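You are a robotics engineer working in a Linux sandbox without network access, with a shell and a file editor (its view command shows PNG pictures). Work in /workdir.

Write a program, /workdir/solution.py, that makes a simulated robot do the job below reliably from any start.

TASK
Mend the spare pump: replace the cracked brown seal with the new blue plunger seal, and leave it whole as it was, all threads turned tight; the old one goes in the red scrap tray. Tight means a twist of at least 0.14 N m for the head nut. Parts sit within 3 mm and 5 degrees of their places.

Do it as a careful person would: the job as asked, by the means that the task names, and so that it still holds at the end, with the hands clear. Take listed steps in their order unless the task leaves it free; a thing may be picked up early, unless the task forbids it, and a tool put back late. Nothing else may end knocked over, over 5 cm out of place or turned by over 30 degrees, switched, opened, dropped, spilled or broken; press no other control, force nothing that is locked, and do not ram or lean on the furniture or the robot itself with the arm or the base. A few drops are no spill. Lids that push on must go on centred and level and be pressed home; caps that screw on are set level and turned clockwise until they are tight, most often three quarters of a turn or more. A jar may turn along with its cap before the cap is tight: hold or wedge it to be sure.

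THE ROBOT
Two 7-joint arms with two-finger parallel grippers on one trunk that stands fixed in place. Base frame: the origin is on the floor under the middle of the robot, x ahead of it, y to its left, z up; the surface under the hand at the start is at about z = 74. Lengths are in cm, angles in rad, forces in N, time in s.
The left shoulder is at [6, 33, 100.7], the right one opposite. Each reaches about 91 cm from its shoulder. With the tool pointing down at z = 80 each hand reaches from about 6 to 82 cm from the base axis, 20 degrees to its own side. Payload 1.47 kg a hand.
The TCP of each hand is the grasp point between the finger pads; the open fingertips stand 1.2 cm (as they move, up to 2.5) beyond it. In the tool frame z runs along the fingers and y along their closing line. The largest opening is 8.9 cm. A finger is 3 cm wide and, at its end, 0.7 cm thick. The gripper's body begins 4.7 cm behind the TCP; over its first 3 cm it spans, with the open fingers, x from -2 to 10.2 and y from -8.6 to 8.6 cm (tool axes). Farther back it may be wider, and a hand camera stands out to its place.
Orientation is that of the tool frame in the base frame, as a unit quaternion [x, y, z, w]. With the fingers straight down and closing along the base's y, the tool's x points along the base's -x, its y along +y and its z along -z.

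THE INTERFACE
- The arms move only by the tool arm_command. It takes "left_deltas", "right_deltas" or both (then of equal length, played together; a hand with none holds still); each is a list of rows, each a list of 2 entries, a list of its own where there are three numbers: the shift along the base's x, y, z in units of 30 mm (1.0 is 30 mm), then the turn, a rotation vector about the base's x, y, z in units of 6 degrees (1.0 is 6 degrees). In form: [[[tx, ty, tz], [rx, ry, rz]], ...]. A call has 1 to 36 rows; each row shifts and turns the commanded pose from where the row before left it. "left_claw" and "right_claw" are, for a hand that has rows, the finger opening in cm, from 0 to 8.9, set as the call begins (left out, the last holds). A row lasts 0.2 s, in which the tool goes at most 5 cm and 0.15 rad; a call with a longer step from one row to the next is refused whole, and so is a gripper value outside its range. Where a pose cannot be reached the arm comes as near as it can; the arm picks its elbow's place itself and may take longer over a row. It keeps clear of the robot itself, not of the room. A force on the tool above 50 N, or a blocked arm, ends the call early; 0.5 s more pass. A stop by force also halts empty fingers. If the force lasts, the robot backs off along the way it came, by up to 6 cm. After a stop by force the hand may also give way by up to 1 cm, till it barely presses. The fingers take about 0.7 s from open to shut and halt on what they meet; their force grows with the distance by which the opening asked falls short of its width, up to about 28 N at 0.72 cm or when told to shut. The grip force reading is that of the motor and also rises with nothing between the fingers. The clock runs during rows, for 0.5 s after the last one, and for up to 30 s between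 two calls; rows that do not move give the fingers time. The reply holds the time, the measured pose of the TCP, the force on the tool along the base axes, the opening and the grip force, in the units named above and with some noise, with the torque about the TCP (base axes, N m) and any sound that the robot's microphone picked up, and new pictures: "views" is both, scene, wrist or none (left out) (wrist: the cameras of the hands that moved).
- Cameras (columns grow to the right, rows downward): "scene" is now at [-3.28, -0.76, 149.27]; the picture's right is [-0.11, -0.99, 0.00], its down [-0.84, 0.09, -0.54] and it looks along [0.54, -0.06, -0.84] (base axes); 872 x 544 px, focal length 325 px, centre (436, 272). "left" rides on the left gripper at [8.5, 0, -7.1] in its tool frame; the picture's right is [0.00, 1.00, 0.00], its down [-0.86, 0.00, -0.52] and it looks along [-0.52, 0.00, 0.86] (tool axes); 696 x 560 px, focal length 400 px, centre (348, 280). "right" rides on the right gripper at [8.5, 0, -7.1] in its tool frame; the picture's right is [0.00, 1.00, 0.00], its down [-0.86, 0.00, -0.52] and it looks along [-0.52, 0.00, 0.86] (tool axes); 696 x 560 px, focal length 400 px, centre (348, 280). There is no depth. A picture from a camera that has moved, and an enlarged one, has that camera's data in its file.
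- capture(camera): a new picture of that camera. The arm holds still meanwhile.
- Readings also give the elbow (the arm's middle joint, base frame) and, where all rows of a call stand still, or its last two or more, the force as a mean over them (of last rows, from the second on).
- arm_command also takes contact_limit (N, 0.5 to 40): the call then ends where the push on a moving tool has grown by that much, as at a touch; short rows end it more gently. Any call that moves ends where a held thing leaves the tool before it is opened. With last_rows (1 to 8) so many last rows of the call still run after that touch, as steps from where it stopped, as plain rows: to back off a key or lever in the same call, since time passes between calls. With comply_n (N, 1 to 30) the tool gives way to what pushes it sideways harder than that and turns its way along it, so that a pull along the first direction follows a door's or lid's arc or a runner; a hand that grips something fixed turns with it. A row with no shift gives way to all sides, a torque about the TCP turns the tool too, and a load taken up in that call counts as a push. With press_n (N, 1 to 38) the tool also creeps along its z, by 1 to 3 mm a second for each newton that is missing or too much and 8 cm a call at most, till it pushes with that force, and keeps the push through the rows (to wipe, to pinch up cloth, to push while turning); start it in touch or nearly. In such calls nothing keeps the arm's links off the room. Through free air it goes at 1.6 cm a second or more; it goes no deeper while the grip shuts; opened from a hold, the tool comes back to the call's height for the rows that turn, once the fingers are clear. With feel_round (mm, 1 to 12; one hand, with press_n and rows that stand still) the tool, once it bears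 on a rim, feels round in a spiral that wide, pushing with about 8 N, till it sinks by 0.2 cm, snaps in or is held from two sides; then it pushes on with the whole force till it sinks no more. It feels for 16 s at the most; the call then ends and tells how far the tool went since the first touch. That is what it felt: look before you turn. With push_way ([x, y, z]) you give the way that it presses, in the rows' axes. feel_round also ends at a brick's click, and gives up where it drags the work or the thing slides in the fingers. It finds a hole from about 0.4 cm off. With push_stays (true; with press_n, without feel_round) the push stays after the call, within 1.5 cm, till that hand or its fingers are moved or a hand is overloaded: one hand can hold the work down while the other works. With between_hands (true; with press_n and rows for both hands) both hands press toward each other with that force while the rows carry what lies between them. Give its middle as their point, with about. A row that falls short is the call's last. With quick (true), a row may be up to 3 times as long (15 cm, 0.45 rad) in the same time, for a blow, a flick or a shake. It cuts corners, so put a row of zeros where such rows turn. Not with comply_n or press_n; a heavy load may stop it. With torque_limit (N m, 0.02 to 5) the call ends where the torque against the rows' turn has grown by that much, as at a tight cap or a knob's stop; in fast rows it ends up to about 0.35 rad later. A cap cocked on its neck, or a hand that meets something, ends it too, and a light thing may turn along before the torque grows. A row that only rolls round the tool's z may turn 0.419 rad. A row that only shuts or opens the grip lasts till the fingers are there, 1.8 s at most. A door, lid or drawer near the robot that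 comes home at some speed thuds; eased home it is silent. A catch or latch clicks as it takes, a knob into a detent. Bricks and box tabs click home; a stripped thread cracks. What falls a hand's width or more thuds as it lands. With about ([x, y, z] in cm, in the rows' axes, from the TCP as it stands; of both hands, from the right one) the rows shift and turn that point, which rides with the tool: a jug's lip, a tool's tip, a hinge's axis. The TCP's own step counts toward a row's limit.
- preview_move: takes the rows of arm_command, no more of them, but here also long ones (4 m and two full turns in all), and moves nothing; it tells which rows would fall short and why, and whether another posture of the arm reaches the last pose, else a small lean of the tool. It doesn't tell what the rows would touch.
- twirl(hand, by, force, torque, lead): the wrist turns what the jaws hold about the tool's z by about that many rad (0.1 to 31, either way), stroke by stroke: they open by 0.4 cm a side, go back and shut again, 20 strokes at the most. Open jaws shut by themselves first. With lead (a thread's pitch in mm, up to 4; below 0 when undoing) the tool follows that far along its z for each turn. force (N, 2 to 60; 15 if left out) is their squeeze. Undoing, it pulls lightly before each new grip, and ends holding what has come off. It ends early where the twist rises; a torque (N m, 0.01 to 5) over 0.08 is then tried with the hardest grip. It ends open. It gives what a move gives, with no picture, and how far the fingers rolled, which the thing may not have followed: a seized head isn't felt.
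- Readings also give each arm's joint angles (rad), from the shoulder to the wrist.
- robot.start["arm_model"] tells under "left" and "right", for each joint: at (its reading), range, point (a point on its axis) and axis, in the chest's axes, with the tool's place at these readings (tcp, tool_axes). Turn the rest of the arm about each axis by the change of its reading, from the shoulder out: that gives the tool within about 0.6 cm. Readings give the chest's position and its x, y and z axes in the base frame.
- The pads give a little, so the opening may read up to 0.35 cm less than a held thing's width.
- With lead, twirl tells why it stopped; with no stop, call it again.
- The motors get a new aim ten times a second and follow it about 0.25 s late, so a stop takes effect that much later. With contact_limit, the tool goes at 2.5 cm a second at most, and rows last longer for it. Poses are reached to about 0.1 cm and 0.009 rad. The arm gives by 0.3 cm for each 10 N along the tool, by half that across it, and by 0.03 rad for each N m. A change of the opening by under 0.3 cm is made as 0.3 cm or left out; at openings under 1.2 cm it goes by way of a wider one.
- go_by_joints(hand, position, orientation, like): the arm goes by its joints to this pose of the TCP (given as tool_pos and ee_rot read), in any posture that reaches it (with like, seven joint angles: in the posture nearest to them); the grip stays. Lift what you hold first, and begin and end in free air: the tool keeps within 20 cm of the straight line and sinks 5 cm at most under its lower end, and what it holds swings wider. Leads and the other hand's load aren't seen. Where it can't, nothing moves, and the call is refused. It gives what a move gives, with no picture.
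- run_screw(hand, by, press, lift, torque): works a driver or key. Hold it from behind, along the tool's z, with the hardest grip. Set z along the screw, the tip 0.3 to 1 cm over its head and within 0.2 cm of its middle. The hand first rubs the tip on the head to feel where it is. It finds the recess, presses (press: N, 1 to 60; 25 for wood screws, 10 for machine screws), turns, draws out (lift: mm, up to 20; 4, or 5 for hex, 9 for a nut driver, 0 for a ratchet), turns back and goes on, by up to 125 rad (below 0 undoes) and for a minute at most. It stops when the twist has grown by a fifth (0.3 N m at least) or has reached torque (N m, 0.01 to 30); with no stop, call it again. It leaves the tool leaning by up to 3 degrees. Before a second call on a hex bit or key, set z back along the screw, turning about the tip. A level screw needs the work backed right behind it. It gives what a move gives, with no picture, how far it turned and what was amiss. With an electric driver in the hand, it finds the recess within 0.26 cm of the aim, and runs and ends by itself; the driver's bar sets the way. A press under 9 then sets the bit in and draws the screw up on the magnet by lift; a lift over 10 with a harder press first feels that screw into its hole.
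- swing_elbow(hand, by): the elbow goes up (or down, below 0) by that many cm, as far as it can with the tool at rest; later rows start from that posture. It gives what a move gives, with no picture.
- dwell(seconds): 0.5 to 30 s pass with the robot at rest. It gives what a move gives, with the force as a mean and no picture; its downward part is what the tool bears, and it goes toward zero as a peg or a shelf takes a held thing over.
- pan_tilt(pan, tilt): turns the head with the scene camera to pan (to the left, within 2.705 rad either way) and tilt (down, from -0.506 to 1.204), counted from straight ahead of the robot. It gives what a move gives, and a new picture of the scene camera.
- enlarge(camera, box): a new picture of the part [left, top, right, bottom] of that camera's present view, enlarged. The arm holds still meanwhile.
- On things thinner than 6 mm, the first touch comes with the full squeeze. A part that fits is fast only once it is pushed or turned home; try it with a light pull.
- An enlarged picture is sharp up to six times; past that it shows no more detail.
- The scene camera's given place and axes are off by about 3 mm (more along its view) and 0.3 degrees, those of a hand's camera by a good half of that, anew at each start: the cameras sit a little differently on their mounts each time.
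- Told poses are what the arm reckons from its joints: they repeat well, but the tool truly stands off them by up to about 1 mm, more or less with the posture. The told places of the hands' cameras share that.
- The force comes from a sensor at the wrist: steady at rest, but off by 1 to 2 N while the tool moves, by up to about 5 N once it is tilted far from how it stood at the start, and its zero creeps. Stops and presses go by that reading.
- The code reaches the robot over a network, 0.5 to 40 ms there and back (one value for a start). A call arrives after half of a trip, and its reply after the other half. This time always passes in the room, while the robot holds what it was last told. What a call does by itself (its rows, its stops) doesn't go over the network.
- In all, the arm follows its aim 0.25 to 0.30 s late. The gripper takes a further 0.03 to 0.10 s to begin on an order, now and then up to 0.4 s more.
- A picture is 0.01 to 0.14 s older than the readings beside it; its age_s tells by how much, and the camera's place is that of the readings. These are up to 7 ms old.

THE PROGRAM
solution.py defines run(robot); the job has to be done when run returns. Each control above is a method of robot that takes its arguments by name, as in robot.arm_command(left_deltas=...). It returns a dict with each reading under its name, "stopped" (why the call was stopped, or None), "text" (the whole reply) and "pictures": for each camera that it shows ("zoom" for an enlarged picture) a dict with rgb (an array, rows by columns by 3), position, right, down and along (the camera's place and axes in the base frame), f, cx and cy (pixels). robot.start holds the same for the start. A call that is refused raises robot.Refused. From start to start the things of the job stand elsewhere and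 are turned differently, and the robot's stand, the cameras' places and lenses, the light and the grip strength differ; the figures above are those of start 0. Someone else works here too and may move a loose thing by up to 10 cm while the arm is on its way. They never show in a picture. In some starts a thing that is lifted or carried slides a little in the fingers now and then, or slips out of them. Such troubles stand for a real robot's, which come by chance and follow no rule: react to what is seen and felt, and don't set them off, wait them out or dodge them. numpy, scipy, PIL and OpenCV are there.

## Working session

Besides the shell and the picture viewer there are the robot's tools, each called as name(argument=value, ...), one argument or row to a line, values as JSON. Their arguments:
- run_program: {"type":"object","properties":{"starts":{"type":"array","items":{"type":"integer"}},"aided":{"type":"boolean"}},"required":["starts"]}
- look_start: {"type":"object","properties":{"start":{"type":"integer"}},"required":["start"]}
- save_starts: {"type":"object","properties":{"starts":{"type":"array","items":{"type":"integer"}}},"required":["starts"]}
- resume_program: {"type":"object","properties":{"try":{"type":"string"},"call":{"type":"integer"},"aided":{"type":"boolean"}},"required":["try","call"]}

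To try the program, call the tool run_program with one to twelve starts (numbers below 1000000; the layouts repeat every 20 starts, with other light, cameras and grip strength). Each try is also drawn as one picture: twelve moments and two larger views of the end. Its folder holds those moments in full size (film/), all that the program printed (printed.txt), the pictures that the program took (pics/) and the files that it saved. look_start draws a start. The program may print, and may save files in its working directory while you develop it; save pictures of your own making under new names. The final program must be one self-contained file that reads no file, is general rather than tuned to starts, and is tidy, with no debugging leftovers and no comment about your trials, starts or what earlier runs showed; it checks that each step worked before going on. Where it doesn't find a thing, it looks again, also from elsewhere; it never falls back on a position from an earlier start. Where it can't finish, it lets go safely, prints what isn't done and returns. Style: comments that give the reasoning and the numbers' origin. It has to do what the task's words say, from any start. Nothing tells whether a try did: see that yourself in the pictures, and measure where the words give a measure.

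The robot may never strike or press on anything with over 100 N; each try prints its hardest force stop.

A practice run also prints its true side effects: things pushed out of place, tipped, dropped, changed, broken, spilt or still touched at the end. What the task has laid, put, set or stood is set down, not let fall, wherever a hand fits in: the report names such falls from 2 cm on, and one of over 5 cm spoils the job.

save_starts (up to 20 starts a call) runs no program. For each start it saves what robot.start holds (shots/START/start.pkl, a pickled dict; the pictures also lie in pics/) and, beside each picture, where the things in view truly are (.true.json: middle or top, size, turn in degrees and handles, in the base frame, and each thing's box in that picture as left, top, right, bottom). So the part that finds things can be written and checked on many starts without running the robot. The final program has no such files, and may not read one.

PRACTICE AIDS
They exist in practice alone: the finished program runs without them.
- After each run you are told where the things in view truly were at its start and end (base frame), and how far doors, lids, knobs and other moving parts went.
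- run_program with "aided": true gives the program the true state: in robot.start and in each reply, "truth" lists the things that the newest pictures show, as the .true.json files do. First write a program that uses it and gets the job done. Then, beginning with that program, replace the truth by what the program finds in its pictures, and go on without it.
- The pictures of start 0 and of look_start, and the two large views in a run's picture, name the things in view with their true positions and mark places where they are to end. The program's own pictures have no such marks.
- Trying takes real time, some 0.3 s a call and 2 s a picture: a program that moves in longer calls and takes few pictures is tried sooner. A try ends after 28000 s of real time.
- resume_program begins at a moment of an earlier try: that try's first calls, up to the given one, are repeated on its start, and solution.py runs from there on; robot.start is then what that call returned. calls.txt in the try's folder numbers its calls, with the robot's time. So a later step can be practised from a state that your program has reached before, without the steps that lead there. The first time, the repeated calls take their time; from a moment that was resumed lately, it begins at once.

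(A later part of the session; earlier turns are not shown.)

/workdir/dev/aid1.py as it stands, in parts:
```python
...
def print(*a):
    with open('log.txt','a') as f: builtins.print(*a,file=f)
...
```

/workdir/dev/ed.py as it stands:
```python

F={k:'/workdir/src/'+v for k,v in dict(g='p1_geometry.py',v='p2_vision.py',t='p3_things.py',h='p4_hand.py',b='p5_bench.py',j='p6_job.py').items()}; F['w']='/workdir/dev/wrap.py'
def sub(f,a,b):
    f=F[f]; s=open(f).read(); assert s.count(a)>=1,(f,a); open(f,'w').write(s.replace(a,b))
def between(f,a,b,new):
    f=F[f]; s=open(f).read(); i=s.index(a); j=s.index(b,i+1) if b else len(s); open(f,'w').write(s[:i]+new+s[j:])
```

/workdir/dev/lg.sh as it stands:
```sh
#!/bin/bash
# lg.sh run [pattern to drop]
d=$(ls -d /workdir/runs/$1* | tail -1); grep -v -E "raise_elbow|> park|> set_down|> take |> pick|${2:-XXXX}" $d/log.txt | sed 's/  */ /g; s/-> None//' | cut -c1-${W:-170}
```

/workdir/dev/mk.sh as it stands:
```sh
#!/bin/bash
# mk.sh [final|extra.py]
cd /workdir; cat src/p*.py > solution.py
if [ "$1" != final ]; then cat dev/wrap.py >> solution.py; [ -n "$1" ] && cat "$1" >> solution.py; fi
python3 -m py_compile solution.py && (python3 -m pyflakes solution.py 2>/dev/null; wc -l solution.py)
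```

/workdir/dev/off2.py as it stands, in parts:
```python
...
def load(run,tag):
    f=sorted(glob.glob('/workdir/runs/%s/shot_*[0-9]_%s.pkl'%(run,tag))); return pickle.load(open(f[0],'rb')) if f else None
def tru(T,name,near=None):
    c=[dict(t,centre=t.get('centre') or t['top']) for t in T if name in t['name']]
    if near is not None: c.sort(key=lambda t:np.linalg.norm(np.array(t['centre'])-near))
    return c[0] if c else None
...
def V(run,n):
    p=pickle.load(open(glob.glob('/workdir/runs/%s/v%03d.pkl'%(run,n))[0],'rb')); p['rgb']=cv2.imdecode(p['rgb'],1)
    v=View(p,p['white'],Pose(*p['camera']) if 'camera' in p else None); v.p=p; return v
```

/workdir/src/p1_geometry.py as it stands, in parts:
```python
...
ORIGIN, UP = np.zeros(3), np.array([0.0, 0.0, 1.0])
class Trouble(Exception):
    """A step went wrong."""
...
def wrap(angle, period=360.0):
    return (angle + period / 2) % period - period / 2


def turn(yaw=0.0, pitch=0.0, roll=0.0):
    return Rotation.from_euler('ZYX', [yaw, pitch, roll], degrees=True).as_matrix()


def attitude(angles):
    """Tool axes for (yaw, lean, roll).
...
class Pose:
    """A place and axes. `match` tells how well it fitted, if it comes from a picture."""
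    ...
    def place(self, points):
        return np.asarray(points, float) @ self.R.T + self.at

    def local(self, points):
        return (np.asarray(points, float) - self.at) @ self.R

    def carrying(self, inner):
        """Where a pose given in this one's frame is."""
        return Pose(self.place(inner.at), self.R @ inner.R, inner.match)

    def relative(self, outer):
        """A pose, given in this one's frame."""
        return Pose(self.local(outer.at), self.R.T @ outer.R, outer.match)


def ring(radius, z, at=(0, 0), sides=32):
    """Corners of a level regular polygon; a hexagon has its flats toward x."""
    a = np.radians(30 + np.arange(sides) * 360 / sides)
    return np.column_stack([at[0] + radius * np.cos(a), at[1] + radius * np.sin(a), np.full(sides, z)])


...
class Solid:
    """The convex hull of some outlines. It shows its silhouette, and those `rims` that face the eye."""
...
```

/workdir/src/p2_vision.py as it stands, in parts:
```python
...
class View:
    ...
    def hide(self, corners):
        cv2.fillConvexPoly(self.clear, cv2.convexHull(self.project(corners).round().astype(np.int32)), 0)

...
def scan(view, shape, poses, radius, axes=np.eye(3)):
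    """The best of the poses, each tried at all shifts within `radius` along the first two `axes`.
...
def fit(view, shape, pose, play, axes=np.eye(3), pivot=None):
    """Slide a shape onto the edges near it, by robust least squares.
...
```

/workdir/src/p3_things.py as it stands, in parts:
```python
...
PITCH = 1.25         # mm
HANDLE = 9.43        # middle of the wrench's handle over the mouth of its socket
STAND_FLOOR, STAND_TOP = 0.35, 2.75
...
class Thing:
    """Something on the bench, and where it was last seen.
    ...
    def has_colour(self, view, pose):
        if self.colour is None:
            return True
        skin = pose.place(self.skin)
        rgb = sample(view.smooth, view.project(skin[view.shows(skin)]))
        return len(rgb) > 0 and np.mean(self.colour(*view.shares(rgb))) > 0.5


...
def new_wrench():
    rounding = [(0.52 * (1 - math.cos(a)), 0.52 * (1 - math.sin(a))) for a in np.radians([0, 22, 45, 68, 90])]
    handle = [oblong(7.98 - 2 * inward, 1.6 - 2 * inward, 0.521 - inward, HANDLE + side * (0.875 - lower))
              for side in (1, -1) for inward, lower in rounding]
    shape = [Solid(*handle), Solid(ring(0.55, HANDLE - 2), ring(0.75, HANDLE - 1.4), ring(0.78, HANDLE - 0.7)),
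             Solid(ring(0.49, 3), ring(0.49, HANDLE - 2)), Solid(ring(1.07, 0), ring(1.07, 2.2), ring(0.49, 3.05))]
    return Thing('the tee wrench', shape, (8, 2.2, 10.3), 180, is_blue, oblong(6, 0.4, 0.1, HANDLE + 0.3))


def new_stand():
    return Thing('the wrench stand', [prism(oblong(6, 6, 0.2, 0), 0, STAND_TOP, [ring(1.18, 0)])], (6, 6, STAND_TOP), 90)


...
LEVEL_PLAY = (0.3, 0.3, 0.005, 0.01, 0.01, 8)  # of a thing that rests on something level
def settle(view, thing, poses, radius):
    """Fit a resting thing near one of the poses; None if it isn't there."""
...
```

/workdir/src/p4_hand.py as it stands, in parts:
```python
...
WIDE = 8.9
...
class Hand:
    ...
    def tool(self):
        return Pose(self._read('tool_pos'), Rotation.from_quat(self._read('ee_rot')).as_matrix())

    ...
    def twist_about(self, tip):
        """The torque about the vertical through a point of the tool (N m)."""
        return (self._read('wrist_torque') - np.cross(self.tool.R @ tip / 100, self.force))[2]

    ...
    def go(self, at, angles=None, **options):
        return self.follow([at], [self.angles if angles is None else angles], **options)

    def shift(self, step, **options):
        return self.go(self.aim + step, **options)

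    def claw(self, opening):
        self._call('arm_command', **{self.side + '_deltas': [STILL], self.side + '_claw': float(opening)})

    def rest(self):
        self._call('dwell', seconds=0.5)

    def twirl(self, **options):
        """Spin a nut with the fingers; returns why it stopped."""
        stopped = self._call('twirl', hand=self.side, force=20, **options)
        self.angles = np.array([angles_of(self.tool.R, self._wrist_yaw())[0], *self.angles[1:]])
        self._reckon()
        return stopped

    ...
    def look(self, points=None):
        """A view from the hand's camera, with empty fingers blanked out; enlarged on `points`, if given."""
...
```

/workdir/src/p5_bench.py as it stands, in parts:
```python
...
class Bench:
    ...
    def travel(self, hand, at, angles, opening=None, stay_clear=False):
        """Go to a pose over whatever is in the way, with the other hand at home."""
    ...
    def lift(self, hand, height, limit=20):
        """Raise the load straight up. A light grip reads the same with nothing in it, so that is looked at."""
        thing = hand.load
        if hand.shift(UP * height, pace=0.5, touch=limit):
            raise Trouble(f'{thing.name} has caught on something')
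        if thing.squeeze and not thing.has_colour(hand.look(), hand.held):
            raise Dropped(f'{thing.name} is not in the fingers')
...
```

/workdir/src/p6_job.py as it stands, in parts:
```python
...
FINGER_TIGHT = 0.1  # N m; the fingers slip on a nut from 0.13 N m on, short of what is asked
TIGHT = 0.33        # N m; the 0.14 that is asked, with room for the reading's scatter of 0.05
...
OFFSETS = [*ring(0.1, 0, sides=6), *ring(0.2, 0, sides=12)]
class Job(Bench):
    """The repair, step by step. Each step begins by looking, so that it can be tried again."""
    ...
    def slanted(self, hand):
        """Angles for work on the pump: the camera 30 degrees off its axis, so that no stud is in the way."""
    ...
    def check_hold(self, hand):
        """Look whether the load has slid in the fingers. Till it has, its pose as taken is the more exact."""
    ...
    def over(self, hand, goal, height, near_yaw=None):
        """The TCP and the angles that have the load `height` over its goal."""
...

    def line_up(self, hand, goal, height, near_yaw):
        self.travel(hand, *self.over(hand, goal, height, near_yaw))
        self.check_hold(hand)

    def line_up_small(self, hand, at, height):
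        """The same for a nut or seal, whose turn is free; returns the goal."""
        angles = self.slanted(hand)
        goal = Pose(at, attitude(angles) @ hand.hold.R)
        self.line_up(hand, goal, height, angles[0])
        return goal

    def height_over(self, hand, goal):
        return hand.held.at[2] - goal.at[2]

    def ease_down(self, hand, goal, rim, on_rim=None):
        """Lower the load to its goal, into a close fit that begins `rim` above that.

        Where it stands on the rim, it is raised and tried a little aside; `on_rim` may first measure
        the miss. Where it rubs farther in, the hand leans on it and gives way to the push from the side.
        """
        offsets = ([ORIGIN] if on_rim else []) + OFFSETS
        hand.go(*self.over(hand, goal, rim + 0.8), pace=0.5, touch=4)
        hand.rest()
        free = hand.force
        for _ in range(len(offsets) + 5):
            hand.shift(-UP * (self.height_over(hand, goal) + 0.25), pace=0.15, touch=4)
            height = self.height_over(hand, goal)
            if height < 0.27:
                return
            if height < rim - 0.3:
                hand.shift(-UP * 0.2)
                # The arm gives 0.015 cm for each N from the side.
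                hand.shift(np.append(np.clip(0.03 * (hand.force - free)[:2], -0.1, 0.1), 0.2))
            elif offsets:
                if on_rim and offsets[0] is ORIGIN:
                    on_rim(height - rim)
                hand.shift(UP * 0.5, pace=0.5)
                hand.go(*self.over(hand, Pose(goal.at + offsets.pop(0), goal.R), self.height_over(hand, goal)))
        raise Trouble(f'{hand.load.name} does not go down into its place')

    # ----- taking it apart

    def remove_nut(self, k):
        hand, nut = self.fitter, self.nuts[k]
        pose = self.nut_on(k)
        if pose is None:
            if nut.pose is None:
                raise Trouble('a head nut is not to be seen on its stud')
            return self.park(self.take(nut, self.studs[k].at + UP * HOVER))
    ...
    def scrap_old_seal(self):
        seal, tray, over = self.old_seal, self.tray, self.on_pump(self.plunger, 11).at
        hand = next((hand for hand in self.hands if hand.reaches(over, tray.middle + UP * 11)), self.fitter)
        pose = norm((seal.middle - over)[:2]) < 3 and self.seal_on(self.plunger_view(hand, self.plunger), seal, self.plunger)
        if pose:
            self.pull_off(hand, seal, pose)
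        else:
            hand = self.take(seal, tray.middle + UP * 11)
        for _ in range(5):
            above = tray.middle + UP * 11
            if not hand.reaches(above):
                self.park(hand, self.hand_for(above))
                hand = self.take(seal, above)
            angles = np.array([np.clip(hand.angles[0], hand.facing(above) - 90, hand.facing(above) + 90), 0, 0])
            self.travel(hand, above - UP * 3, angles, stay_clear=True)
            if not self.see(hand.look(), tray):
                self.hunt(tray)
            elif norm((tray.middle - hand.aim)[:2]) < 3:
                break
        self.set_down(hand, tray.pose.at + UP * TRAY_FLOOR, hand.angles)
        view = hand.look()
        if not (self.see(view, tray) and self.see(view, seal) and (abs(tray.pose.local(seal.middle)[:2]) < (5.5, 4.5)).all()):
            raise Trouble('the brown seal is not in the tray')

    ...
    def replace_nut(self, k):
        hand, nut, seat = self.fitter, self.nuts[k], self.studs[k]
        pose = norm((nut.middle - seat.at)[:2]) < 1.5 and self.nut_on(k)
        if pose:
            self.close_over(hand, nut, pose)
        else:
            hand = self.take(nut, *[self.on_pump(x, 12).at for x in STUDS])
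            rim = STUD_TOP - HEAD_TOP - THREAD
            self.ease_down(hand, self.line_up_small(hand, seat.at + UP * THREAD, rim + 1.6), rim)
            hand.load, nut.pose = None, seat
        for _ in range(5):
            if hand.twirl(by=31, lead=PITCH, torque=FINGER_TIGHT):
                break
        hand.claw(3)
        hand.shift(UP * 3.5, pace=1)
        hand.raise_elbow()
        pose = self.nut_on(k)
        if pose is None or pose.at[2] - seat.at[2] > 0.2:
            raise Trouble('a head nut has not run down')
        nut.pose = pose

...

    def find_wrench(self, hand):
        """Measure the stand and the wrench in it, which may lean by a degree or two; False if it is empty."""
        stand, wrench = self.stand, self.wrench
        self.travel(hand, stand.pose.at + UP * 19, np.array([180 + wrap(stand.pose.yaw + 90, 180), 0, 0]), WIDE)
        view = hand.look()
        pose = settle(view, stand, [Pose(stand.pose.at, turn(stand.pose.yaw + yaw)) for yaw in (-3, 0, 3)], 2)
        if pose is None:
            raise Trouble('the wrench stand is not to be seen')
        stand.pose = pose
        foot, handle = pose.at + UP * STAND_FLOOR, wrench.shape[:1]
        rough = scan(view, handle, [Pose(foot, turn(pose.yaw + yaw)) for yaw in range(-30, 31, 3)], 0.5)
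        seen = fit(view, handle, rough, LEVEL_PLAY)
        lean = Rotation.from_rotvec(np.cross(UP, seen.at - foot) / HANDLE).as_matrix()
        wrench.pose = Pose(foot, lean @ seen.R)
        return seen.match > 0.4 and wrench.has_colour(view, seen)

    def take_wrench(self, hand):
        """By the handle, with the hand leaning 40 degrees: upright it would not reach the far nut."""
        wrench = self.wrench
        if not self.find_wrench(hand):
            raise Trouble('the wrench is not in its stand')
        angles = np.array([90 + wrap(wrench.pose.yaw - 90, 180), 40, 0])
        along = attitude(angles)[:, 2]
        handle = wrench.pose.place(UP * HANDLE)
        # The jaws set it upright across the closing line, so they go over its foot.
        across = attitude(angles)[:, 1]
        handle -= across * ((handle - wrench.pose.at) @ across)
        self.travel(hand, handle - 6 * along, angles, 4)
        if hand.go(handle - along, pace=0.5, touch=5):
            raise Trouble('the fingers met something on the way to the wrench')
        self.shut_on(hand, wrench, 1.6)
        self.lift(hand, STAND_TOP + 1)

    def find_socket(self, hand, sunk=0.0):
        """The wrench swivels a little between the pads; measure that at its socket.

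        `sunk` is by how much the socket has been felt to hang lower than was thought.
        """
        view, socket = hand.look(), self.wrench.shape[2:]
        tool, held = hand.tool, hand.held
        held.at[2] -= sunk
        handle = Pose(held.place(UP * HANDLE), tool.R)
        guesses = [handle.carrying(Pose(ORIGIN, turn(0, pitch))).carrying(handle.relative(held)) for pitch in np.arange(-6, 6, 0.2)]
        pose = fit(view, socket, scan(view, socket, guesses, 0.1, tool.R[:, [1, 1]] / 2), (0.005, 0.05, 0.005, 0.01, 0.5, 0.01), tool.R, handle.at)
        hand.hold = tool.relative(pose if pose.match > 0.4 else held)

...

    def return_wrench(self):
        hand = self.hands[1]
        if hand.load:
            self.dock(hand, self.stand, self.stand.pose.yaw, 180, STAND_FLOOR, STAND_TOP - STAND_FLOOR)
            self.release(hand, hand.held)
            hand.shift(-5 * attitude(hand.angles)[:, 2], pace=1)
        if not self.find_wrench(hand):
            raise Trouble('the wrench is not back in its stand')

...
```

```bash
cd /workdir && cat > /tmp/e.py <<'E'
exec(open('/workdir/dev/ed.py').read())
between('t','    shape = [Solid(*handle)','    return Thing(\'the tee','''    collar = Solid(ring(0.55, 7.35), ring(0.75, 8), ring(0.78, 8.7))
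    neck = ring(0.49, 3.05)
    shape = [Solid(*handle), collar, Solid(neck, ring(0.49, 7.4)), Solid(ring(1.07, 0), ring(1.07, 2.2), neck, rims=[neck])]
''')
sub('g','''    def relative(self, outer):''','''    def pitched(self, angle, pivot):
        """Turned about its own y axis, through a point given in its own frame."""
        return self.carrying(Pose(pivot, turn(0, angle))).carrying(Pose(-pivot))

    def relative(self, outer):''')
between('j','    def line_up(self','    def height_over','''    def line_up(self, hand, goal, height, near_yaw):
        self.travel(hand, *self.over(hand, goal, height, near_yaw))
        self.check_hold(hand)

    def line_up_small(self, hand, at, height):
        """The same for a nut or seal, whose turn is free; returns the goal."""
        angles = self.slanted(hand)
        goal = Pose(at, attitude(angles) @ hand.hold.R)
        self.line_up(hand, goal, height, angles[0])
        return goal

''')
between('j','    def ease_down','    # ----- taking it apart','''    def ease_down(self, hand, goal, rim):
        """Lower the load to its goal, into a close fit that begins `rim` above that.

        Where it stands on the rim, it is raised and tried a little aside. Where it rubs farther in,
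        the hand leans on it and gives way to the push from the side.
        """
        offsets = list(OFFSETS)
        hand.go(*self.over(hand, goal, rim + 0.8), pace=0.5, touch=4)
        hand.rest()
        free = hand.force
        for _ in range(len(offsets) + 5):
            hand.shift(-UP * (self.height_over(hand, goal) + 0.25), pace=0.15, touch=4)
            height = self.height_over(hand, goal)
            if height < 0.27:
                return
            if height < rim - 0.3:
                hand.shift(-UP * 0.2)
                # The arm gives 0.015 cm for each N from the side.
                hand.shift(np.append(np.clip(0.03 * (hand.force - free)[:2], -0.1, 0.1), 0.2))
            elif offsets:
                hand.shift(UP * 0.5, pace=0.5)
                hand.go(*self.over(hand, Pose(goal.at + offsets.pop(0), goal.R), self.height_over(hand, goal)))
        raise Trouble(f'{hand.load.name} does not go down into its place')

''')
between('j','        for _ in range(5):\n            if hand.twirl(by=31','        hand.claw(3)\n        hand.shift(UP * 3.5','''        # A rub can pass for the seat, so it takes a second stop.
        stops = 0
        for _ in range(6):
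            stops += bool(hand.twirl(by=31, lead=PITCH, torque=FINGER_TIGHT))
            if stops == 2:
                break
''')
between('j','    def find_wrench','    def take_wrench','''    def find_wrench(self, hand):
        """Measure the stand and the wrench in it, which may lean by a degree or two; False if it is empty."""
        stand, wrench, handle = self.stand, self.wrench, self.wrench.shape[:1]
        self.travel(hand, stand.pose.at + UP * 19, np.array([180 + wrap(stand.pose.yaw + 90, 180), 0, 0]), WIDE)
        view = hand.look()
        guesses = [stand.pose.carrying(Pose(UP * STAND_FLOOR, turn(yaw))) for yaw in range(-30, 31, 3)]
        seen = fit(view, handle, scan(view, handle, guesses, 2), LEVEL_PLAY)
        there = seen.match > 0.4 and wrench.has_colour(view, seen)
        if there:
            view.hide(seen.place(handle[0].corners * [1.05, 1.3, 1]))  # or its edge passes for the stand's
        pose = settle(view, stand, [stand.pose.carrying(Pose(ORIGIN, turn(yaw))) for yaw in (-3, 0, 3)], 2)
        if pose is None:
            raise Trouble('the wrench stand is not to be seen')
        stand.pose, foot = pose, pose.at + UP * STAND_FLOOR
        if there:
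            wrench.pose = Pose(foot, Rotation.from_rotvec(np.cross(UP, seen.at - foot) / HANDLE).as_matrix() @ seen.R)
        return there

''')
between('j','    def find_socket','    def return_wrench','''    def measure_wrench(self, hand, view):
        """Between the pads the wrench can sag and swivel, and a side force of 3 N swivels it.

        The camera sees the handle end on. That end is found first, then the swivel about it that
        puts the socket where the picture has it.
        """
        shape, held, grip = self.wrench.shape, hand.held, UP * HANDLE
        end = grip + [3.7 * np.sign(held.local(view.camera.at)[0]), 0, 0]
        upward, across = held.R[:, [2, 1]] * [1, 0.1], held.R[:, [1, 1]] / 2
        rough = scan(view, shape[:1], [held.pitched(angle, grip) for angle in range(-6, 7, 3)], 1.5, upward)
        rough = scan(view, shape[2:], [rough.pitched(angle, end) for angle in np.arange(-10, 10, 0.2)], 0.2, across)
        pose = fit(view, shape, rough, (0.03, 0.05, 0.3, 0.3, 2, 0.3), rough.R, rough.place(grip))
        if pose.match < 0.4:
            raise Trouble('the wrench is not to be made out in the fingers')
        hand.hold = hand.tool.relative(pose)

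    def dock(self, hand, target, yaw, period, depth, rim):
        """Lower the socket over a nut or into the stand, in a turn that fits and leaves room to tighten."""
        def goal(at, yaw):
            ahead = hand.held.yaw - hand.angles[0]
            # Leaning so, the wrist turns freely between yaws of 20 and 100.
            return Pose(at + UP * depth, turn(ahead + 70 + wrap(yaw - ahead - 70, period)))

        # From a little aside and back, this hand's camera sees the target past the socket.
        rough = goal(target.pose.at, yaw)
        aside = attitude([self.over(hand, rough, 0, 70)[1][0], 0, 0]) @ [1.5, 2.5, 0]
        self.travel(hand, *self.over(hand, Pose(rough.at + aside, rough.R), rim + 2, 70))
        view = hand.look()
        self.measure_wrench(hand, view)
        pose = settle(view, target, [target.pose.carrying(Pose(ORIGIN, turn(step))) for step in range(-12, 13, 6)], 0.5)
        if pose is None:
            raise Trouble(f'{target.name} is not to be seen from the wrench')
        exact = goal(pose.at, yaw + wrap(pose.yaw - target.pose.yaw, 60))
        hand.go(*self.over(hand, exact, rim + 1.7))
        self.ease_down(hand, exact, rim)

    def tighten(self, k):
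        hand, nut = self.hands[1], self.nuts[k]
        if hand.load is None:
            self.take_wrench(hand)
        for _ in range(3):
            self.dock(hand, nut, nut.pose.yaw, 60, 0, nut.size[2])
            hand.shift(UP * 0.15)
            tip = hand.hold.at
            free, twist = hand.twist_about(tip), 0
            while twist < TIGHT and hand.angles[0] > 22:
                hand.swivel(-4, tip)
                twist = hand.twist_about(tip) - free
            nut.pose = Pose(nut.pose.at, turn(hand.held.yaw + 4))
            hand.swivel(4, tip)  # within the socket's play, to free it
            self.lift(hand, nut.size[2] + 1.7)
            if twist >= TIGHT:
                return
        raise Trouble('the nut does not get tight')

''')
sub('h','''    def claw(self''','''    def swivel(self, angle, tip):
        """Turn about the vertical through a point of the tool."""
        self.go(self.aim + attitude(self.angles) @ tip, self.angles + [angle, 0, 0], tip=tip)

    def claw(self''')
sub('w','find_socket','measure_wrench')
E
python3 /tmp/e.py; dev/mk.sh; cat > /tmp/o6.py <<'E'
exec(open('dev/off2.py').read())
class H: pass
for r,n in (('029_start11',29),('029_start8',32),('029_start8',47),('029_start3',29),('029_start14',33),('029_start3',44)):
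    v=V(r,n); t=tru(v.p['truth'],'wrench'); j=Job.__new__(Job); j.stand,j.wrench=new_stand(),new_wrench(); j.stand.pose=Pose([t['centre'][0]+.7,t['centre'][1]-.5,74],turn(92)); j.travel=lambda *a:0
    h=H(); h.look=lambda:v; t0=time.time(); print(j.find_wrench(h),j.stand.pose.at,j.stand.pose.match,j.wrench.pose.tilt,t['centre'],time.time()-t0)
E
python3 /tmp/o6.py
```

```text
1582 solution.py
True [ 47.1  -28.01  74.  ] 0.9444444444444444 0.08333498632334038 [47.0, -28.0, 79.5] 1.3361270427703857
True [ 52.07 -33.11  74.  ] 0.9592760180995475 0.09152733559494211 [52.0, -33.0, 79.5] 1.9836735725402832
True [ 52.06 -33.12  74.  ] 0.9596412556053812 0.3983060700918252 [52.0, -33.0, 79.5] 1.6477806568145752
True [ 62.08 -18.05  74.  ] 0.9357798165137615 0.10364153958520625 [62.0, -18.0, 79.5] 1.5664665699005127
True [ 47.   -33.02  74.  ] 0.9724770642201835 0.16135998453268718 [47.0, -33.0, 79.5] 1.8558242321014404
True [ 62.1  -18.02  74.  ] 0.9541284403669725 0.32100384412776745 [62.0, -18.0, 79.5] 2.6196000576019287
```

run_program(
  starts=[0,1,2,4,5,6,8,11],
  aided=true,
)

```text
start 0: the program ran to its end; ended at 1053 s after 332 calls; force stops 0; side effects: none; picture: runs/030_start0/film.png
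truly, at the start (base frame, cm): blue plunger seal middle [39.6, 17.8, 74.5], turned -154.0 degrees; seal case middle [56.5, 15.0, 83.4], turned -90.0 degrees; brass pump head middle [56.5, 15.0, 86.2], turned -90.0 degrees; head nut middle [56.5, 20.6, 87.8], turned -90.0 degrees; head nut middle [56.5, 9.4, 87.8], turned -90.0 degrees; red scrap tray top [39.8, -14.2, 74.4], turned -171.0 degrees; tee socket wrench middle [57.0, -18.0, 79.5], turned -90.0 degrees; red scrap tray middle [39.8, -14.2, 75.3], turned -171.0 degrees
truly, at the end (base frame, cm): seal case middle [56.5, 14.9, 83.4], turned -90.0 degrees; brass pump head middle [56.5, 14.9, 86.2], turned -90.0 degrees; head nut middle [56.5, 20.6, 87.8], turned 69.0 degrees; head nut middle [56.5, 9.4, 87.8], turned -111.0 degrees; cracked brown seal middle [39.9, -14.2, 74.9], turned -89.0 degrees; red scrap tray top [39.8, -14.2, 74.4], turned -171.0 degrees
The pump is mended.

start 1: the program ran to its end; ended at 498 s after 157 calls; force stops 0; side effects: none; picture: runs/030_start1/film.png
truly, at the start (base frame, cm): blue plunger seal middle [50.5, -11.0, 74.5], turned 66.0 degrees; seal case middle [61.5, 0.0, 83.4], turned -90.0 degrees; brass pump head middle [61.5, 0.0, 86.2], turned -90.0 degrees; head nut middle [61.5, 5.6, 87.8], turned -90.0 degrees; head nut middle [61.5, -5.6, 87.8], turned -90.0 degrees; red scrap tray top [46.0, -36.0, 74.4], turned -90.0 degrees; tee socket wrench middle [62.0, -33.0, 79.5], turned -90.0 degrees; red scrap tray middle [46.0, -36.0, 75.3], turned -90.0 degrees
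truly, at the end (base frame, cm): blue plunger seal middle [50.5, -11.0, 74.5], turned 66.0 degrees; check valve middle [61.6, 2.1, 85.3], turned -91.0 degrees; check valve middle [61.5, -2.1, 85.3], turned -86.0 degrees; seal case middle [61.5, 0.0, 83.4], turned -90.0 degrees; brass pump head middle [61.6, 23.9, 75.2], turned -50.0 degrees; head nut middle [52.5, 14.9, 74.8], turned -81.0 degrees; red scrap tray top [46.0, -36.0, 74.4], turned -90.0 degrees; red scrap tray middle [46.0, -36.0, 75.3], turned -90.0 degrees
Stopped, as neither plunger shows a brown seal. Not done: finding the brown seal, scrapping the brown seal, fitting the blue seal, putting the head back, running the first nut down, running the second nut down, tightening the first nut, tightening the second nut, putting the wrench back.

start 2: the program ran to its end; ended at 1242 s after 481 calls; force stops 0; side effects: none; picture: runs/030_start2/film.png
truly, at the start (base frame, cm): blue plunger seal middle [42.0, -14.4, 74.5], turned -37.0 degrees; seal case middle [56.5, 10.0, 83.4], turned -90.0 degrees; brass pump head middle [56.5, 10.0, 86.2], turned -90.0 degrees; head nut middle [56.5, 15.6, 87.8], turned -90.0 degrees; head nut middle [56.5, 4.4, 87.8], turned -90.0 degrees; red scrap tray top [41.8, 7.3, 74.4], turned 47.0 degrees; tee socket wrench middle [57.0, -23.0, 79.5], turned -90.0 degrees; red scrap tray middle [41.8, 7.3, 75.3], turned 47.0 degrees
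truly, at the end (base frame, cm): seal case middle [56.5, 10.0, 83.4], turned -90.0 degrees; brass pump head middle [56.5, 10.0, 86.2], turned -90.0 degrees; head nut middle [56.5, 15.6, 87.8], turned 75.0 degrees; head nut middle [56.5, 4.4, 87.8], turned -109.0 degrees; cracked brown seal middle [41.9, 7.4, 74.9], turned -4.0 degrees; red scrap tray top [41.8, 7.3, 74.4], turned 47.0 degrees
The pump is mended.

start 4: the program ran to its end; ended at 1418 s after 571 calls; force stops 0; side effects: none; picture: runs/030_start4/film.png
truly, at the start (base frame, cm): blue plunger seal middle [22.3, -8.7, 74.5], turned -116.0 degrees; seal case middle [46.5, 5.0, 83.4], turned -90.0 degrees; brass pump head middle [46.5, 5.0, 86.2], turned -90.0 degrees; head nut middle [46.5, 10.6, 87.8], turned -90.0 degrees; head nut middle [46.5, -0.6, 87.8], turned -90.0 degrees; red scrap tray top [34.2, -26.2, 74.4], turned 150.0 degrees; tee socket wrench middle [47.0, -28.0, 79.5], turned -90.0 degrees; red scrap tray middle [34.2, -26.2, 75.3], turned 150.0 degrees
truly, at the end (base frame, cm): blue plunger seal middle [46.5, 7.1, 82.3], turned -90.0 degrees; blue plunger seal middle [46.5, 2.9, 82.3], turned -131.0 degrees; check valve middle [50.0, 28.8, 75.8], turned -49.0 degrees; check valve middle [52.2, 25.3, 75.8], turned -59.0 degrees; seal case middle [49.2, 25.8, 76.1], turned -56.0 degrees; brass pump head middle [52.1, 27.8, 75.6], turned -58.0 degrees; head nut middle [45.9, 19.6, 74.8], turned -74.0 degrees; head nut middle [37.5, 19.9, 74.8], turned -83.0 degrees; cracked brown seal middle [34.3, -26.2, 74.9], turned -89.0 degrees; red scrap tray top [34.2, -26.2, 74.4], turned 150.0 degrees; tee socket wrench middle [47.0, -28.0, 79.5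], turned -90.0 degrees; red scrap tray middle [34.2, -26.2, 75.3], turned 150.0 degrees
Stopped, as the head with the seal case could not be taken. Not done: putting the head back, running the first nut down, running the second nut down, tightening the first nut, tightening the second nut, putting the wrench back.

start 5: the program ran to its end; ended at 1136 s after 435 calls; force stops 0; side effects: none; picture: runs/030_start5/film.png
truly, at the start (base frame, cm): blue plunger seal middle [28.8, -17.5, 74.5], turned 115.0 degrees; seal case middle [46.5, 5.0, 83.4], turned -90.0 degrees; brass pump head middle [46.5, 5.0, 86.2], turned -90.0 degrees; head nut middle [46.5, 10.6, 87.8], turned -90.0 degrees; head nut middle [46.5, -0.6, 87.8], turned -90.0 degrees; red scrap tray top [31.0, -31.0, 74.4], turned -90.0 degrees; tee socket wrench middle [47.0, -28.0, 79.5], turned -90.0 degrees; red scrap tray middle [31.0, -31.0, 75.3], turned -90.0 degrees
truly, at the end (base frame, cm): seal case middle [46.5, 5.0, 83.4], turned -90.0 degrees; brass pump head middle [46.5, 5.0, 86.2], turned -90.0 degrees; head nut middle [46.5, 10.6, 87.8], turned 72.0 degrees; head nut middle [46.5, -0.6, 87.8], turned -112.0 degrees; cracked brown seal middle [31.0, -31.1, 74.9], turned -89.0 degrees; red scrap tray top [31.0, -31.1, 74.4], turned -90.0 degrees; red scrap tray middle [31.0, -31.1, 75.3], turned -90.0 degrees; tee socket wrench middle [47.0, -28.1, 79.5], turned -90.0 degrees
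The pump is mended.

start 6: the program ran to its end; ended at 1064 s after 337 calls; force stops 0; side effects: none; picture: runs/030_start6/film.png
truly, at the start (base frame, cm): blue plunger seal middle [40.1, -15.2, 74.5], turned 161.0 degrees; seal case middle [51.5, 5.0, 83.4], turned -90.0 degrees; brass pump head middle [51.5, 5.0, 86.2], turned -90.0 degrees; head nut middle [51.5, 10.6, 87.8], turned -90.0 degrees; head nut middle [51.5, -0.6, 87.8], turned -90.0 degrees; red scrap tray top [36.0, -31.0, 74.4], turned -90.0 degrees; tee socket wrench middle [52.0, -28.0, 79.5], turned -90.0 degrees; pump leaflet middle [73.1, 3.3, 87.3], turned -74.0 degrees; red scrap tray middle [36.0, -31.0, 75.3], turned -90.0 degrees
truly, at the end (base frame, cm): seal case middle [51.5, 4.9, 83.4], turned -90.0 degrees; brass pump head middle [51.5, 4.9, 86.2], turned -90.0 degrees; head nut middle [51.5, 10.6, 87.8], turned 65.0 degrees; head nut middle [51.5, -0.6, 87.8], turned -114.0 degrees; cracked brown seal middle [36.0, -31.0, 74.9], turned -87.0 degrees; red scrap tray top [36.0, -31.0, 74.4], turned -90.0 degrees; red scrap tray middle [36.0, -31.0, 75.3], turned -90.0 degrees; tee socket wrench middle [52.0, -28.0, 79.5], turned -90.0 degrees
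The pump is mended.

start 8: the program ran to its end; ended at 1071 s after 344 calls; force stops 0; side effects: none; picture: runs/030_start8/film.png
truly, at the start (base frame, cm): blue plunger seal middle [60.2, 5.2, 74.5], turned -82.0 degrees; seal case middle [51.5, 0.0, 83.4], turned -90.0 degrees; brass pump head middle [51.5, 0.0, 86.2], turned -90.0 degrees; head nut middle [51.5, 5.6, 87.8], turned -90.0 degrees; head nut middle [51.5, -5.6, 87.8], turned -90.0 degrees; red scrap tray top [32.7, -31.8, 74.4], turned 60.0 degrees; tee socket wrench middle [52.0, -33.0, 79.5], turned -90.0 degrees; red scrap tray middle [32.7, -31.8, 75.3], turned 60.0 degrees
truly, at the end (base frame, cm): seal case middle [51.5, -0.1, 83.4], turned -90.0 degrees; brass pump head middle [51.5, -0.1, 86.2], turned -90.0 degrees; head nut middle [51.5, 5.6, 87.8], turned 79.0 degrees; head nut middle [51.5, -5.6, 87.8], turned -98.0 degrees; cracked brown seal middle [32.7, -31.8, 74.9], turned -90.0 degrees; red scrap tray top [32.7, -31.8, 74.4], turned 60.0 degrees; red scrap tray middle [32.7, -31.8, 75.3], turned 60.0 degrees
Stopped, as the wrench is not in its stand. Not done: tightening the first nut, tightening the second nut, putting the wrench back.

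start 11: the program ran to its end; ended at 816 s after 268 calls; force stops 0; side effects: none; picture: runs/030_start11/film.png
truly, at the start (base frame, cm): blue plunger seal middle [62.5, -13.5, 74.5], turned -10.0 degrees; seal case middle [46.5, 5.0, 83.4], turned -90.0 degrees; brass pump head middle [46.5, 5.0, 86.2], turned -90.0 degrees; head nut middle [46.5, 10.6, 87.8], turned -90.0 degrees; head nut middle [46.5, -0.6, 87.8], turned -90.0 degrees; red scrap tray top [31.0, -31.0, 74.4], turned -90.0 degrees; tee socket wrench middle [47.0, -28.0, 79.5], turned -90.0 degrees; red scrap tray middle [31.0, -31.0, 75.3], turned -90.0 degrees
truly, at the end (base frame, cm): seal case middle [46.6, 5.1, 83.4], turned -90.0 degrees; brass pump head middle [46.6, 5.0, 86.2], turned -90.0 degrees; head nut middle [46.6, 15.9, 74.8], turned -160.0 degrees; head nut middle [46.5, -0.6, 87.8], turned -102.0 degrees; cracked brown seal middle [31.0, -31.0, 74.9], turned -87.0 degrees; red scrap tray top [31.0, -31.0, 74.4], turned -90.0 degrees; red scrap tray middle [31.0, -31.0, 75.3], turned -90.0 degrees; tee socket wrench middle [47.0, -28.0, 79.5], turned -90.0 degrees
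Stopped, as there is no room to take a head nut. Not done: running the second nut down, tightening the first nut, tightening the second nut, putting the wrench back.
```

```bash
cd /workdir; for s in 0 1 2 4 5 6 8 11; do echo "--- $s"; grep -E '!!|STOP|SOUND|PREVIEW|CRASH|Error' runs/030_start$s/log.txt | sed 's/  */ /g' | cut -c1-190 | head -14; done
```

```text
--- 0
--- 1
 446 !! find_old_seal Trouble('neither plunger shows a brown seal')
 457 !! find_old_seal Trouble('neither plunger shows a brown seal')
 469 !! find_old_seal Trouble('neither plunger shows a brown seal')
 480 !! find_old_seal Trouble('neither plunger shows a brown seal')
 491 !! find_old_seal Trouble('neither plunger shows a brown seal')
--- 2
 214 STOP arm_command stopped in row 11 (left hand): the held thing left the tool; the commanded pose is now the measured one
 214 !! set_down Dropped('a head nut slipped out of the fingers')
 633 STOP arm_command stopped in row 3 (left hand): the held thing left the tool; the commanded pose is now the measured one
 633 !! replace_nut Dropped('a head nut slipped out of the fingers')
 1209 !! ease_down Trouble('the tee wrench does not go down into its place')
--- 4
 522 !! fit_new_seal Trouble('the blue seal has caught on the end of its plunger')
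 595 STOP arm_command stopped in row 6 (left hand): the held thing left the tool; the commanded pose is now the measured one
 595 !! replace_stack Dropped('the head with the seal case slipped out of the fingers')
 794 !! pick Trouble('the head with the seal case could not be taken')
 992 !! pick Trouble('the head with the seal case could not be taken')
 1197 !! pick Trouble('the head with the seal case could not be taken')
 1418 !! pick Trouble('the head with the seal case could not be taken')
--- 5
 485 STOP arm_command stopped in row 3 (left hand): the held thing left the tool; the commanded pose is now the measured one
 485 !! pick Dropped('the blue seal slipped out of the fingers')
 514 STOP arm_command stopped in row 9 (left hand): the held thing left the tool; the commanded pose is now the measured one
 1104 !! ease_down Trouble('the tee wrench does not go down into its place')
--- 6
--- 8
 545 STOP arm_command stopped in row 4 (left hand): the held thing left the tool; the commanded pose is now the measured one
 545 !! replace_stack Dropped('the head with the seal case slipped out of the fingers')
 1030 STOP arm_command stopped in row 6 (right hand): the held thing left the tool; the commanded pose is now the measured one
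 1030 !! dock Dropped('the tee wrench slipped out of the fingers')
 1038 !! take_wrench Trouble('the wrench is not in its stand')
 1047 !! take_wrench Trouble('the wrench is not in its stand')
 1055 !! take_wrench Trouble('the wrench is not in its stand')
 1064 !! take_wrench Trouble('the wrench is not in its stand')
--- 11
 803 STOP arm_command stopped in row 14 (left hand): the held thing left the tool; the commanded pose is now the measured one
 803 !! replace_nut Dropped('a head nut slipped out of the fingers')
 803 !! pick Trouble('there is no room to take a head nut')
 806 !! pick Trouble('there is no room to take a head nut')
 809 !! pick Trouble('there is no room to take a head nut')
 812 !! pick Trouble('there is no room to take a head nut')
```

```bash
cd /workdir && dev/lg.sh 030_start1/ | sed -n '/== step 4/,$p' | head -30; dev/lg.sh 030_start11 | sed -n '/== step 10/,$p' | head -30;  dev/lg.sh 030_start8 | sed -n '/== step 11/,$p' | grep -v TOUCH| head -50
```

```text
 784 == step 10 call 244
 784 > replace_nut 0
 792 see v28 nut -> True P[46.56 19.95 74. ] y42.5 t0.0 m0.94 ERR [ 0.06 0.05 -0. ] yaw 1 tilt 0
 797 . L to [46.56 19.95 76.75] is [46.5 19.91 76.75] [252.6 -0. -0.1] F [ 0.2 0.4 -0.5] tw -0.01 
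 798 shut_on L nut  hold P[0.05 0. 2.74] y30.2 t0.2 m0.94 open 1.32 ERR [0.01 0.06 0. ] yaw 1 tilt 0
 799 . L to [46.55 19.94 78.25] is [46.51 19.9 78.25] [252.6 -0.1 -0.1] F [ 0.7 0.3 -0.8] tw -0.02 
 803 STOP arm_command stopped in row 14 (left hand): the held thing left the tool; the commanded pose is now the measured one
 803 !! replace_nut Dropped('a head nut slipped out of the fingers')
 803 > regroup a head nut slipped out of the fingers
 803 > replace_nut 0
 803 !! pick Trouble('there is no room to take a head nut')
 803 > regroup there is no room to take a head nut
 806 > replace_nut 0
 806 !! pick Trouble('there is no room to take a head nut')
 806 > regroup there is no room to take a head nut
 809 > replace_nut 0
 809 !! pick Trouble('there is no room to take a head nut')
 809 > regroup there is no room to take a head nut
 812 > replace_nut 0
 812 !! pick Trouble('there is no room to take a head nut')
 816 END cpu 24
 1004 == step 11 call 289
 1004 > tighten 1
 1004 > take_wrench R
 1014 find_wrench R -> True P[ 52.04 -33.14 74. ] y89.9 t0.0 m0.95 P[ 52.04 -33.14 74.35] y89.9 t0.1 m0.00
 1025 . R to [ 52.04 -33.77 84.55] is [ 52.07 -33.83 84.54] [89.8 40. 0.1] F [ 0.6 -0.6 -1.4] tw 0.05 
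 1026 shut_on R wrench 1.60  hold P[ 6.04 -0. 8.23] y180.0 t40.2 m0.00 open 1.60 ERR [ 0.06 -0.13 -0.1 ] yaw -0 tilt 0
 1028 . R to [ 52.05 -33.78 88.29] is [ 52.04 -33.86 88.35] [89.8 40.1 0.1] F [ 0.5 -0.8 -2.7] tw 0.04 
 1028 > dock R nut 21.45 60 0 1.60
 1030 STOP arm_command stopped in row 6 (right hand): the held thing left the tool; the commanded pose is now the measured one
 1030 !! dock Dropped('the tee wrench slipped out of the fingers')
 1030 > regroup the tee wrench slipped out of the fingers
 1030 > tighten 1
 1030 > take_wrench R
 1038 find_wrench R -> False P[ 52.03 -33.1 74. ] y90.0 t0.0 m0.99 P[ 50.76 -22.69 84. ] y86.5 t0.0 m0.00
 1038 !! take_wrench Trouble('the wrench is not in its stand')
 1038 > regroup the wrench is not in its stand
 1042 > tighten 1
 1042 > take_wrench R
 1047 find_wrench R -> False P[ 52.05 -33.11 74. ] y90.0 t0.0 m0.98 P[ 50.76 -22.69 84. ] y86.5 t0.0 m0.00
 1047 !! take_wrench Trouble('the wrench is not in its stand')
 1047 > regroup the wrench is not in its stand
 1050 > tighten 1
 1050 > take_wrench R
 1055 find_wrench R -> False P[ 52.05 -33.12 74. ] y90.0 t0.0 m0.99 P[ 50.76 -22.69 84. ] y86.5 t0.0 m0.00
 1055 !! take_wrench Trouble('the wrench is not in its stand')
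 1055 > regroup the wrench is not in its stand
 1059 > tighten 1
 1059 > take_wrench R
 1064 find_wrench R -> False P[ 52.06 -33.12 74. ] y90.1 t0.0 m0.98 P[ 50.76 -22.69 84. ] y86.5 t0.0 m0.00
 1064 !! take_wrench Trouble('the wrench is not in its stand')
 1071 END cpu 48grep: /workdir/runs/030_start1/v020.pkl/log.txt: Not a directory
```

```bash
cd /workdir && sed -i 's#d=$(ls -d /workdir/runs/$1\* | tail -1)#d=/workdir/runs/$1#' dev/lg.sh; dev/lg.sh 030_start1 | sed -n '/== step 4/,$p' | head -16; echo; dev/lg.sh 030_start4 | sed -n '/== step 7/,$p' | head -42; echo; dev/lg.sh 030_start8 | sed -n '/== step 8/,/== step 9/p' | head -40
```

```text
 405 == step 4 call 67
 405 > remove_stack
 413 stack_on_pump -> P[61.54 -0.01 81.77] y-90.0 t0.3 m0.89 
 420 . L to [61.54 -0.01 84.86] is [61.55 0.01 84.75] [90. 0.1 -0. ] F [-0.3 0.6 -0.1] tw 0.01 
 421 shut_on L case  hold P[ 0.05 -0. 2.97] y-0.0 t0.2 m0.89 open 4.19 ERR [ 0.06 0. -0.03] yaw 0 tilt 0
 425 . L to [61.54 -0. 93.14] is [61.56 0.06 93.04] [90. 0.1 -0. ] F [ 0.1 0.5 -6.4] tw 0.00 
 432 . L to [61.54 23.99 76.37] is [61.59 24.02 76.9 ] [130. 0.2 0. ] F [ 0.5 0.5 -5.9] tw 0.00 TOUCH
 435 == step 5 call 86
 435 > find_old_seal
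 441 seal_on v11 brown 2.10  
 446 seal_on v12 brown -2.10  
 446 !! find_old_seal Trouble('neither plunger shows a brown seal')
 446 > regroup neither plunger shows a brown seal
 449 > find_old_seal
 452 seal_on v13 brown 2.10  
 457 seal_on v14 brown -2.10  

 475 == step 7 call 119
 475 > fit_new_seal
 481 see v15 blue -> True P[22.25 -8.69 74. ] y6.5 t0.0 m0.94 ERR [-0.05 0.01 0.05] yaw 0 tilt 0
 486 . L to [22.25 -8.69 76.75] is [22.32 -8.64 76.76] [66.5 -0. 0. ] F [-0.8 -0.6 0. ] tw 0.00 
 487 shut_on L blue  hold P[0.03 0. 2.79] y-120.0 t0.3 m0.94 open 2.00 ERR [-0.01 -0.2 -0.05] yaw 0 tilt 0
 489 . L to [22.26 -8.68 78.25] is [22.25 -8.65 78.28] [66.5 -0. -0. ] F [-0.5 -0.4 0. ] tw 0.00 
 490 > slip_over_plunger L P[46.52 2.87 81.8 ] y-89.8 t0.0 m0.00
 502 check_hold L  hold P[0.03 0. 2.79] y-120.0 t0.3 m0.94 open 2.00 ERR [-0.06 -0.21 -0.02] yaw -0 tilt 0
 507 . L to [46.58 2.93 84.64] is [46.56 2.88 84.88] [60.1 0. -0. ] F [-1.5 -0.4 3.9] tw 0.01 
 514 seal_on v19 blue 2.10  
 518 . L to [46.52 2.87 85.75] is [46.55 2.91 85.67] [60.1 0.1 -0. ] F [-0.6 -0.6 0.1] tw 0.00 
 519 shut_on L blue  hold P[-0.02 0. 2.66] y-119.9 t0.1 m0.00 open 2.07 ERR [ 0.02 -0.03 0.15] yaw -0 tilt 10
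 521 . L to [46.53 2.88 88.64] is [46.51 2.83 88.6 ] [60.1 0.1 -0. ] F [-0.4 -0.5 0.3] tw 0.00 
 522 !! fit_new_seal Trouble('the blue seal has caught on the end of its plunger')
 522 > regroup the blue seal has caught on the end of its plunger
 530 . L to [34.47 10.92 76.06] is [34.5 10.89 76.99] [20.2 0.1 0.1] F [-0.7 -0.6 0.5] tw 0.01 TOUCH
 533 > fit_new_seal
 536 see v21 blue -> True P[34.5 10.88 74. ] y1.7 t0.0 m0.85 ERR [ 0. -0.02 0.05] yaw 0 tilt 0
 542 . L to [34.5 10.88 76.75] is [34.57 10.87 76.76] [31.6 -0. -0. ] F [-0.6 -0.5 0. ] tw 0.00 
 543 shut_on L blue  hold P[0.06 0. 2.76] y-150.3 t0.1 m0.85 open 2.05 ERR [ 0.02 -0.05 -0.05] yaw 0 tilt 0
 544 . L to [34.51 10.88 78.25] is [34.52 10.92 78.23] [31.6 -0. -0.1] F [-0.7 -0.6 -0.1] tw 0.01 
 545 > slip_over_plunger L P[46.52 2.87 81.8 ] y-89.8 t0.0 m0.00
 557 check_hold L  hold P[0.06 0. 2.76] y-150.3 t0.1 m0.85 open 2.05 ERR [-0.01 -0.06 0.04] yaw 0 tilt 0
 562 . L to [46.61 2.94 84.61] is [46.57 2.91 84.65] [60.2 -0. 0. ] F [-0.8 -0.8 0.3] tw 0.00 
 569 seal_on v25 blue 2.10 -> P[46.49 2.92 81.8 ] y-86.1 t0.0 m0.52 
 575 . L to [46.49 2.92 85.02] is [46.48 2.91 85.4 ] [60.2 0.1 -0. ] F [-2.7 1. 5.9] tw 0.01 
 577 == step 8 call 221
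 577 > replace_stack
 584 see v26 case -> True P[46.49 29.02 73.99] y-50.1 t0.0 m0.93 ERR [ 0.09 0.02 -0.01] yaw -0 tilt 0
 590 . L to [46.49 29.02 77.08] is [46.48 29.06 77.07] [129.8 0. -0. ] F [-0.5 -0.3 0.2] tw 0.00 
 592 shut_on L case  hold P[0.05 0. 3.07] y-0.0 t0.0 m0.93 open 4.21 ERR [ 0.08 0.01 -0.01] yaw -0 tilt 0
 593 . L to [46.49 29.02 78.58] is [46.42 29.03 78.57] [129.8 0. -0. ] F [ -0.7 -0.5 -10.6] tw 0.00 
 595 STOP arm_command stopped in row 6 (left hand): the held thing left the tool; the commanded pose is now the measured one
 595 !! replace_stack Dropped('the head with the seal case slipped out of the fingers')
 595 > regroup the head with the seal case slipped out of the fingers
 595 > replace_stack
 603 see v27 case -> False P[46.46 20.8 74. ] y-63.6 t0.0 m0.00 ERR [-2.74 -5. -0.5 ] yaw -8 tilt 90
 603 > hunt case
 625 see v28 case 60 -> False P[46.46 20.8 74. ] y-63.6 t0.0 m0.00 ERR [-2.74 -5. -0.5 ] yaw -8 tilt 90
 634 see v30 case 60 -> True P[50.67 26.45 74. ] y-57.9 t0.0 m0.48 ERR [ 1.47 0.65 -0.5 ] yaw -2 tilt 90
 642 see v31 case -> False P[50.67 26.45 74. ] y-57.9 t0.0 m0.48 ERR [ 1.47 0.65 -0.5 ] yaw -2 tilt 90
 642 > hunt case

 528 == step 8 call 170
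 528 > replace_stack
 535 see v21 case -> True P[51.51 24.01 74. ] y-50.3 t0.0 m0.79 ERR [ 0.01 0.01 -0. ] yaw -0 tilt 0
 541 . L to [51.51 24.01 77.09] is [51.48 24.06 77.13] [129.7 -0. 0. ] F [-0.2 -0.2 0.5] tw -0.01 
 542 shut_on L case  hold P[ 0.01 -0. 3.14] y-0.0 t0.2 m0.79 open 4.20 ERR [ 0.03 0.02 -0. ] yaw -0 tilt 0
 544 . L to [51.51 24.02 78.59] is [51.52 24.04 78.6 ] [129.7 -0. 0. ] F [ -0.4 -0.5 -10.8] tw -0.02 
 545 STOP arm_command stopped in row 4 (left hand): the held thing left the tool; the commanded pose is now the measured one
 545 !! replace_stack Dropped('the head with the seal case slipped out of the fingers')
 545 > regroup the head with the seal case slipped out of the fingers
 545 > replace_stack
 554 see v22 case -> True P[51.65 22.07 74. ] y-52.2 t0.0 m0.58 ERR [-0.05 0.17 -0. ] yaw -0 tilt 0
 571 see v23 case -> True P[51.61 22.03 74. ] y-52.6 t0.0 m0.58 ERR [-0.09 0.13 -0. ] yaw -1 tilt 0
 577 . L to [51.61 22.03 77.09] is [51.55 22.01 77.05] [307.6 0. -0. ] F [ 0. -0.2 0.6] tw -0.01 
 579 shut_on L case  hold P[-0.03 -0. 3.08] y-180.0 t0.1 m0.58 open 4.20 ERR [-0.12 0.1 -0. ] yaw -0 tilt 0
 580 . L to [51.6 22.02 78.58] is [51.62 22.04 78.58] [307.7 0. -0. ] F [ -0.2 -0.7 -10.4] tw -0.01 
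 586 check_hold L  hold P[-0.03 -0. 3.08] y-180.0 t0.1 m0.58 open 4.20 ERR [ 0.03 0.17 -0.05] yaw 0 tilt 0
 586 > ease_down L P[51.48 -0.03 81.8 ] y-90.1 t0.0 m0.00 6.50
 590 . L to [51.48 0. 92.18] is [51.45 -0.02 92.09] [270. 0.1 0. ] F [ -0.5 -0.3 -10.1] tw -0.01 
 593 . L to [51.47 -0. 84.68] is [51.48 0.1 91.34] [270. 0.1 0. ] F [ -0.3 1.1 -10.7] tw -0.01 TOUCH
 597 . L to [51.57 0.04 84.67] is [51.59 0.06 91.44] [270. 0.1 0. ] F [-1. 0.3 -9.1] tw -0.05 TOUCH
 611 . L to [51.48 0.1 84.56] is [51.51 0.12 84.89] [269.9 0.1 0. ] F [ 0. -0.2 -7.8] tw -0.02 TOUCH
 621 stack_on_pump -> P[51.56 -0.06 81.77] y-90.4 t1.1 m0.92 
 621 == step 9 call 226
```

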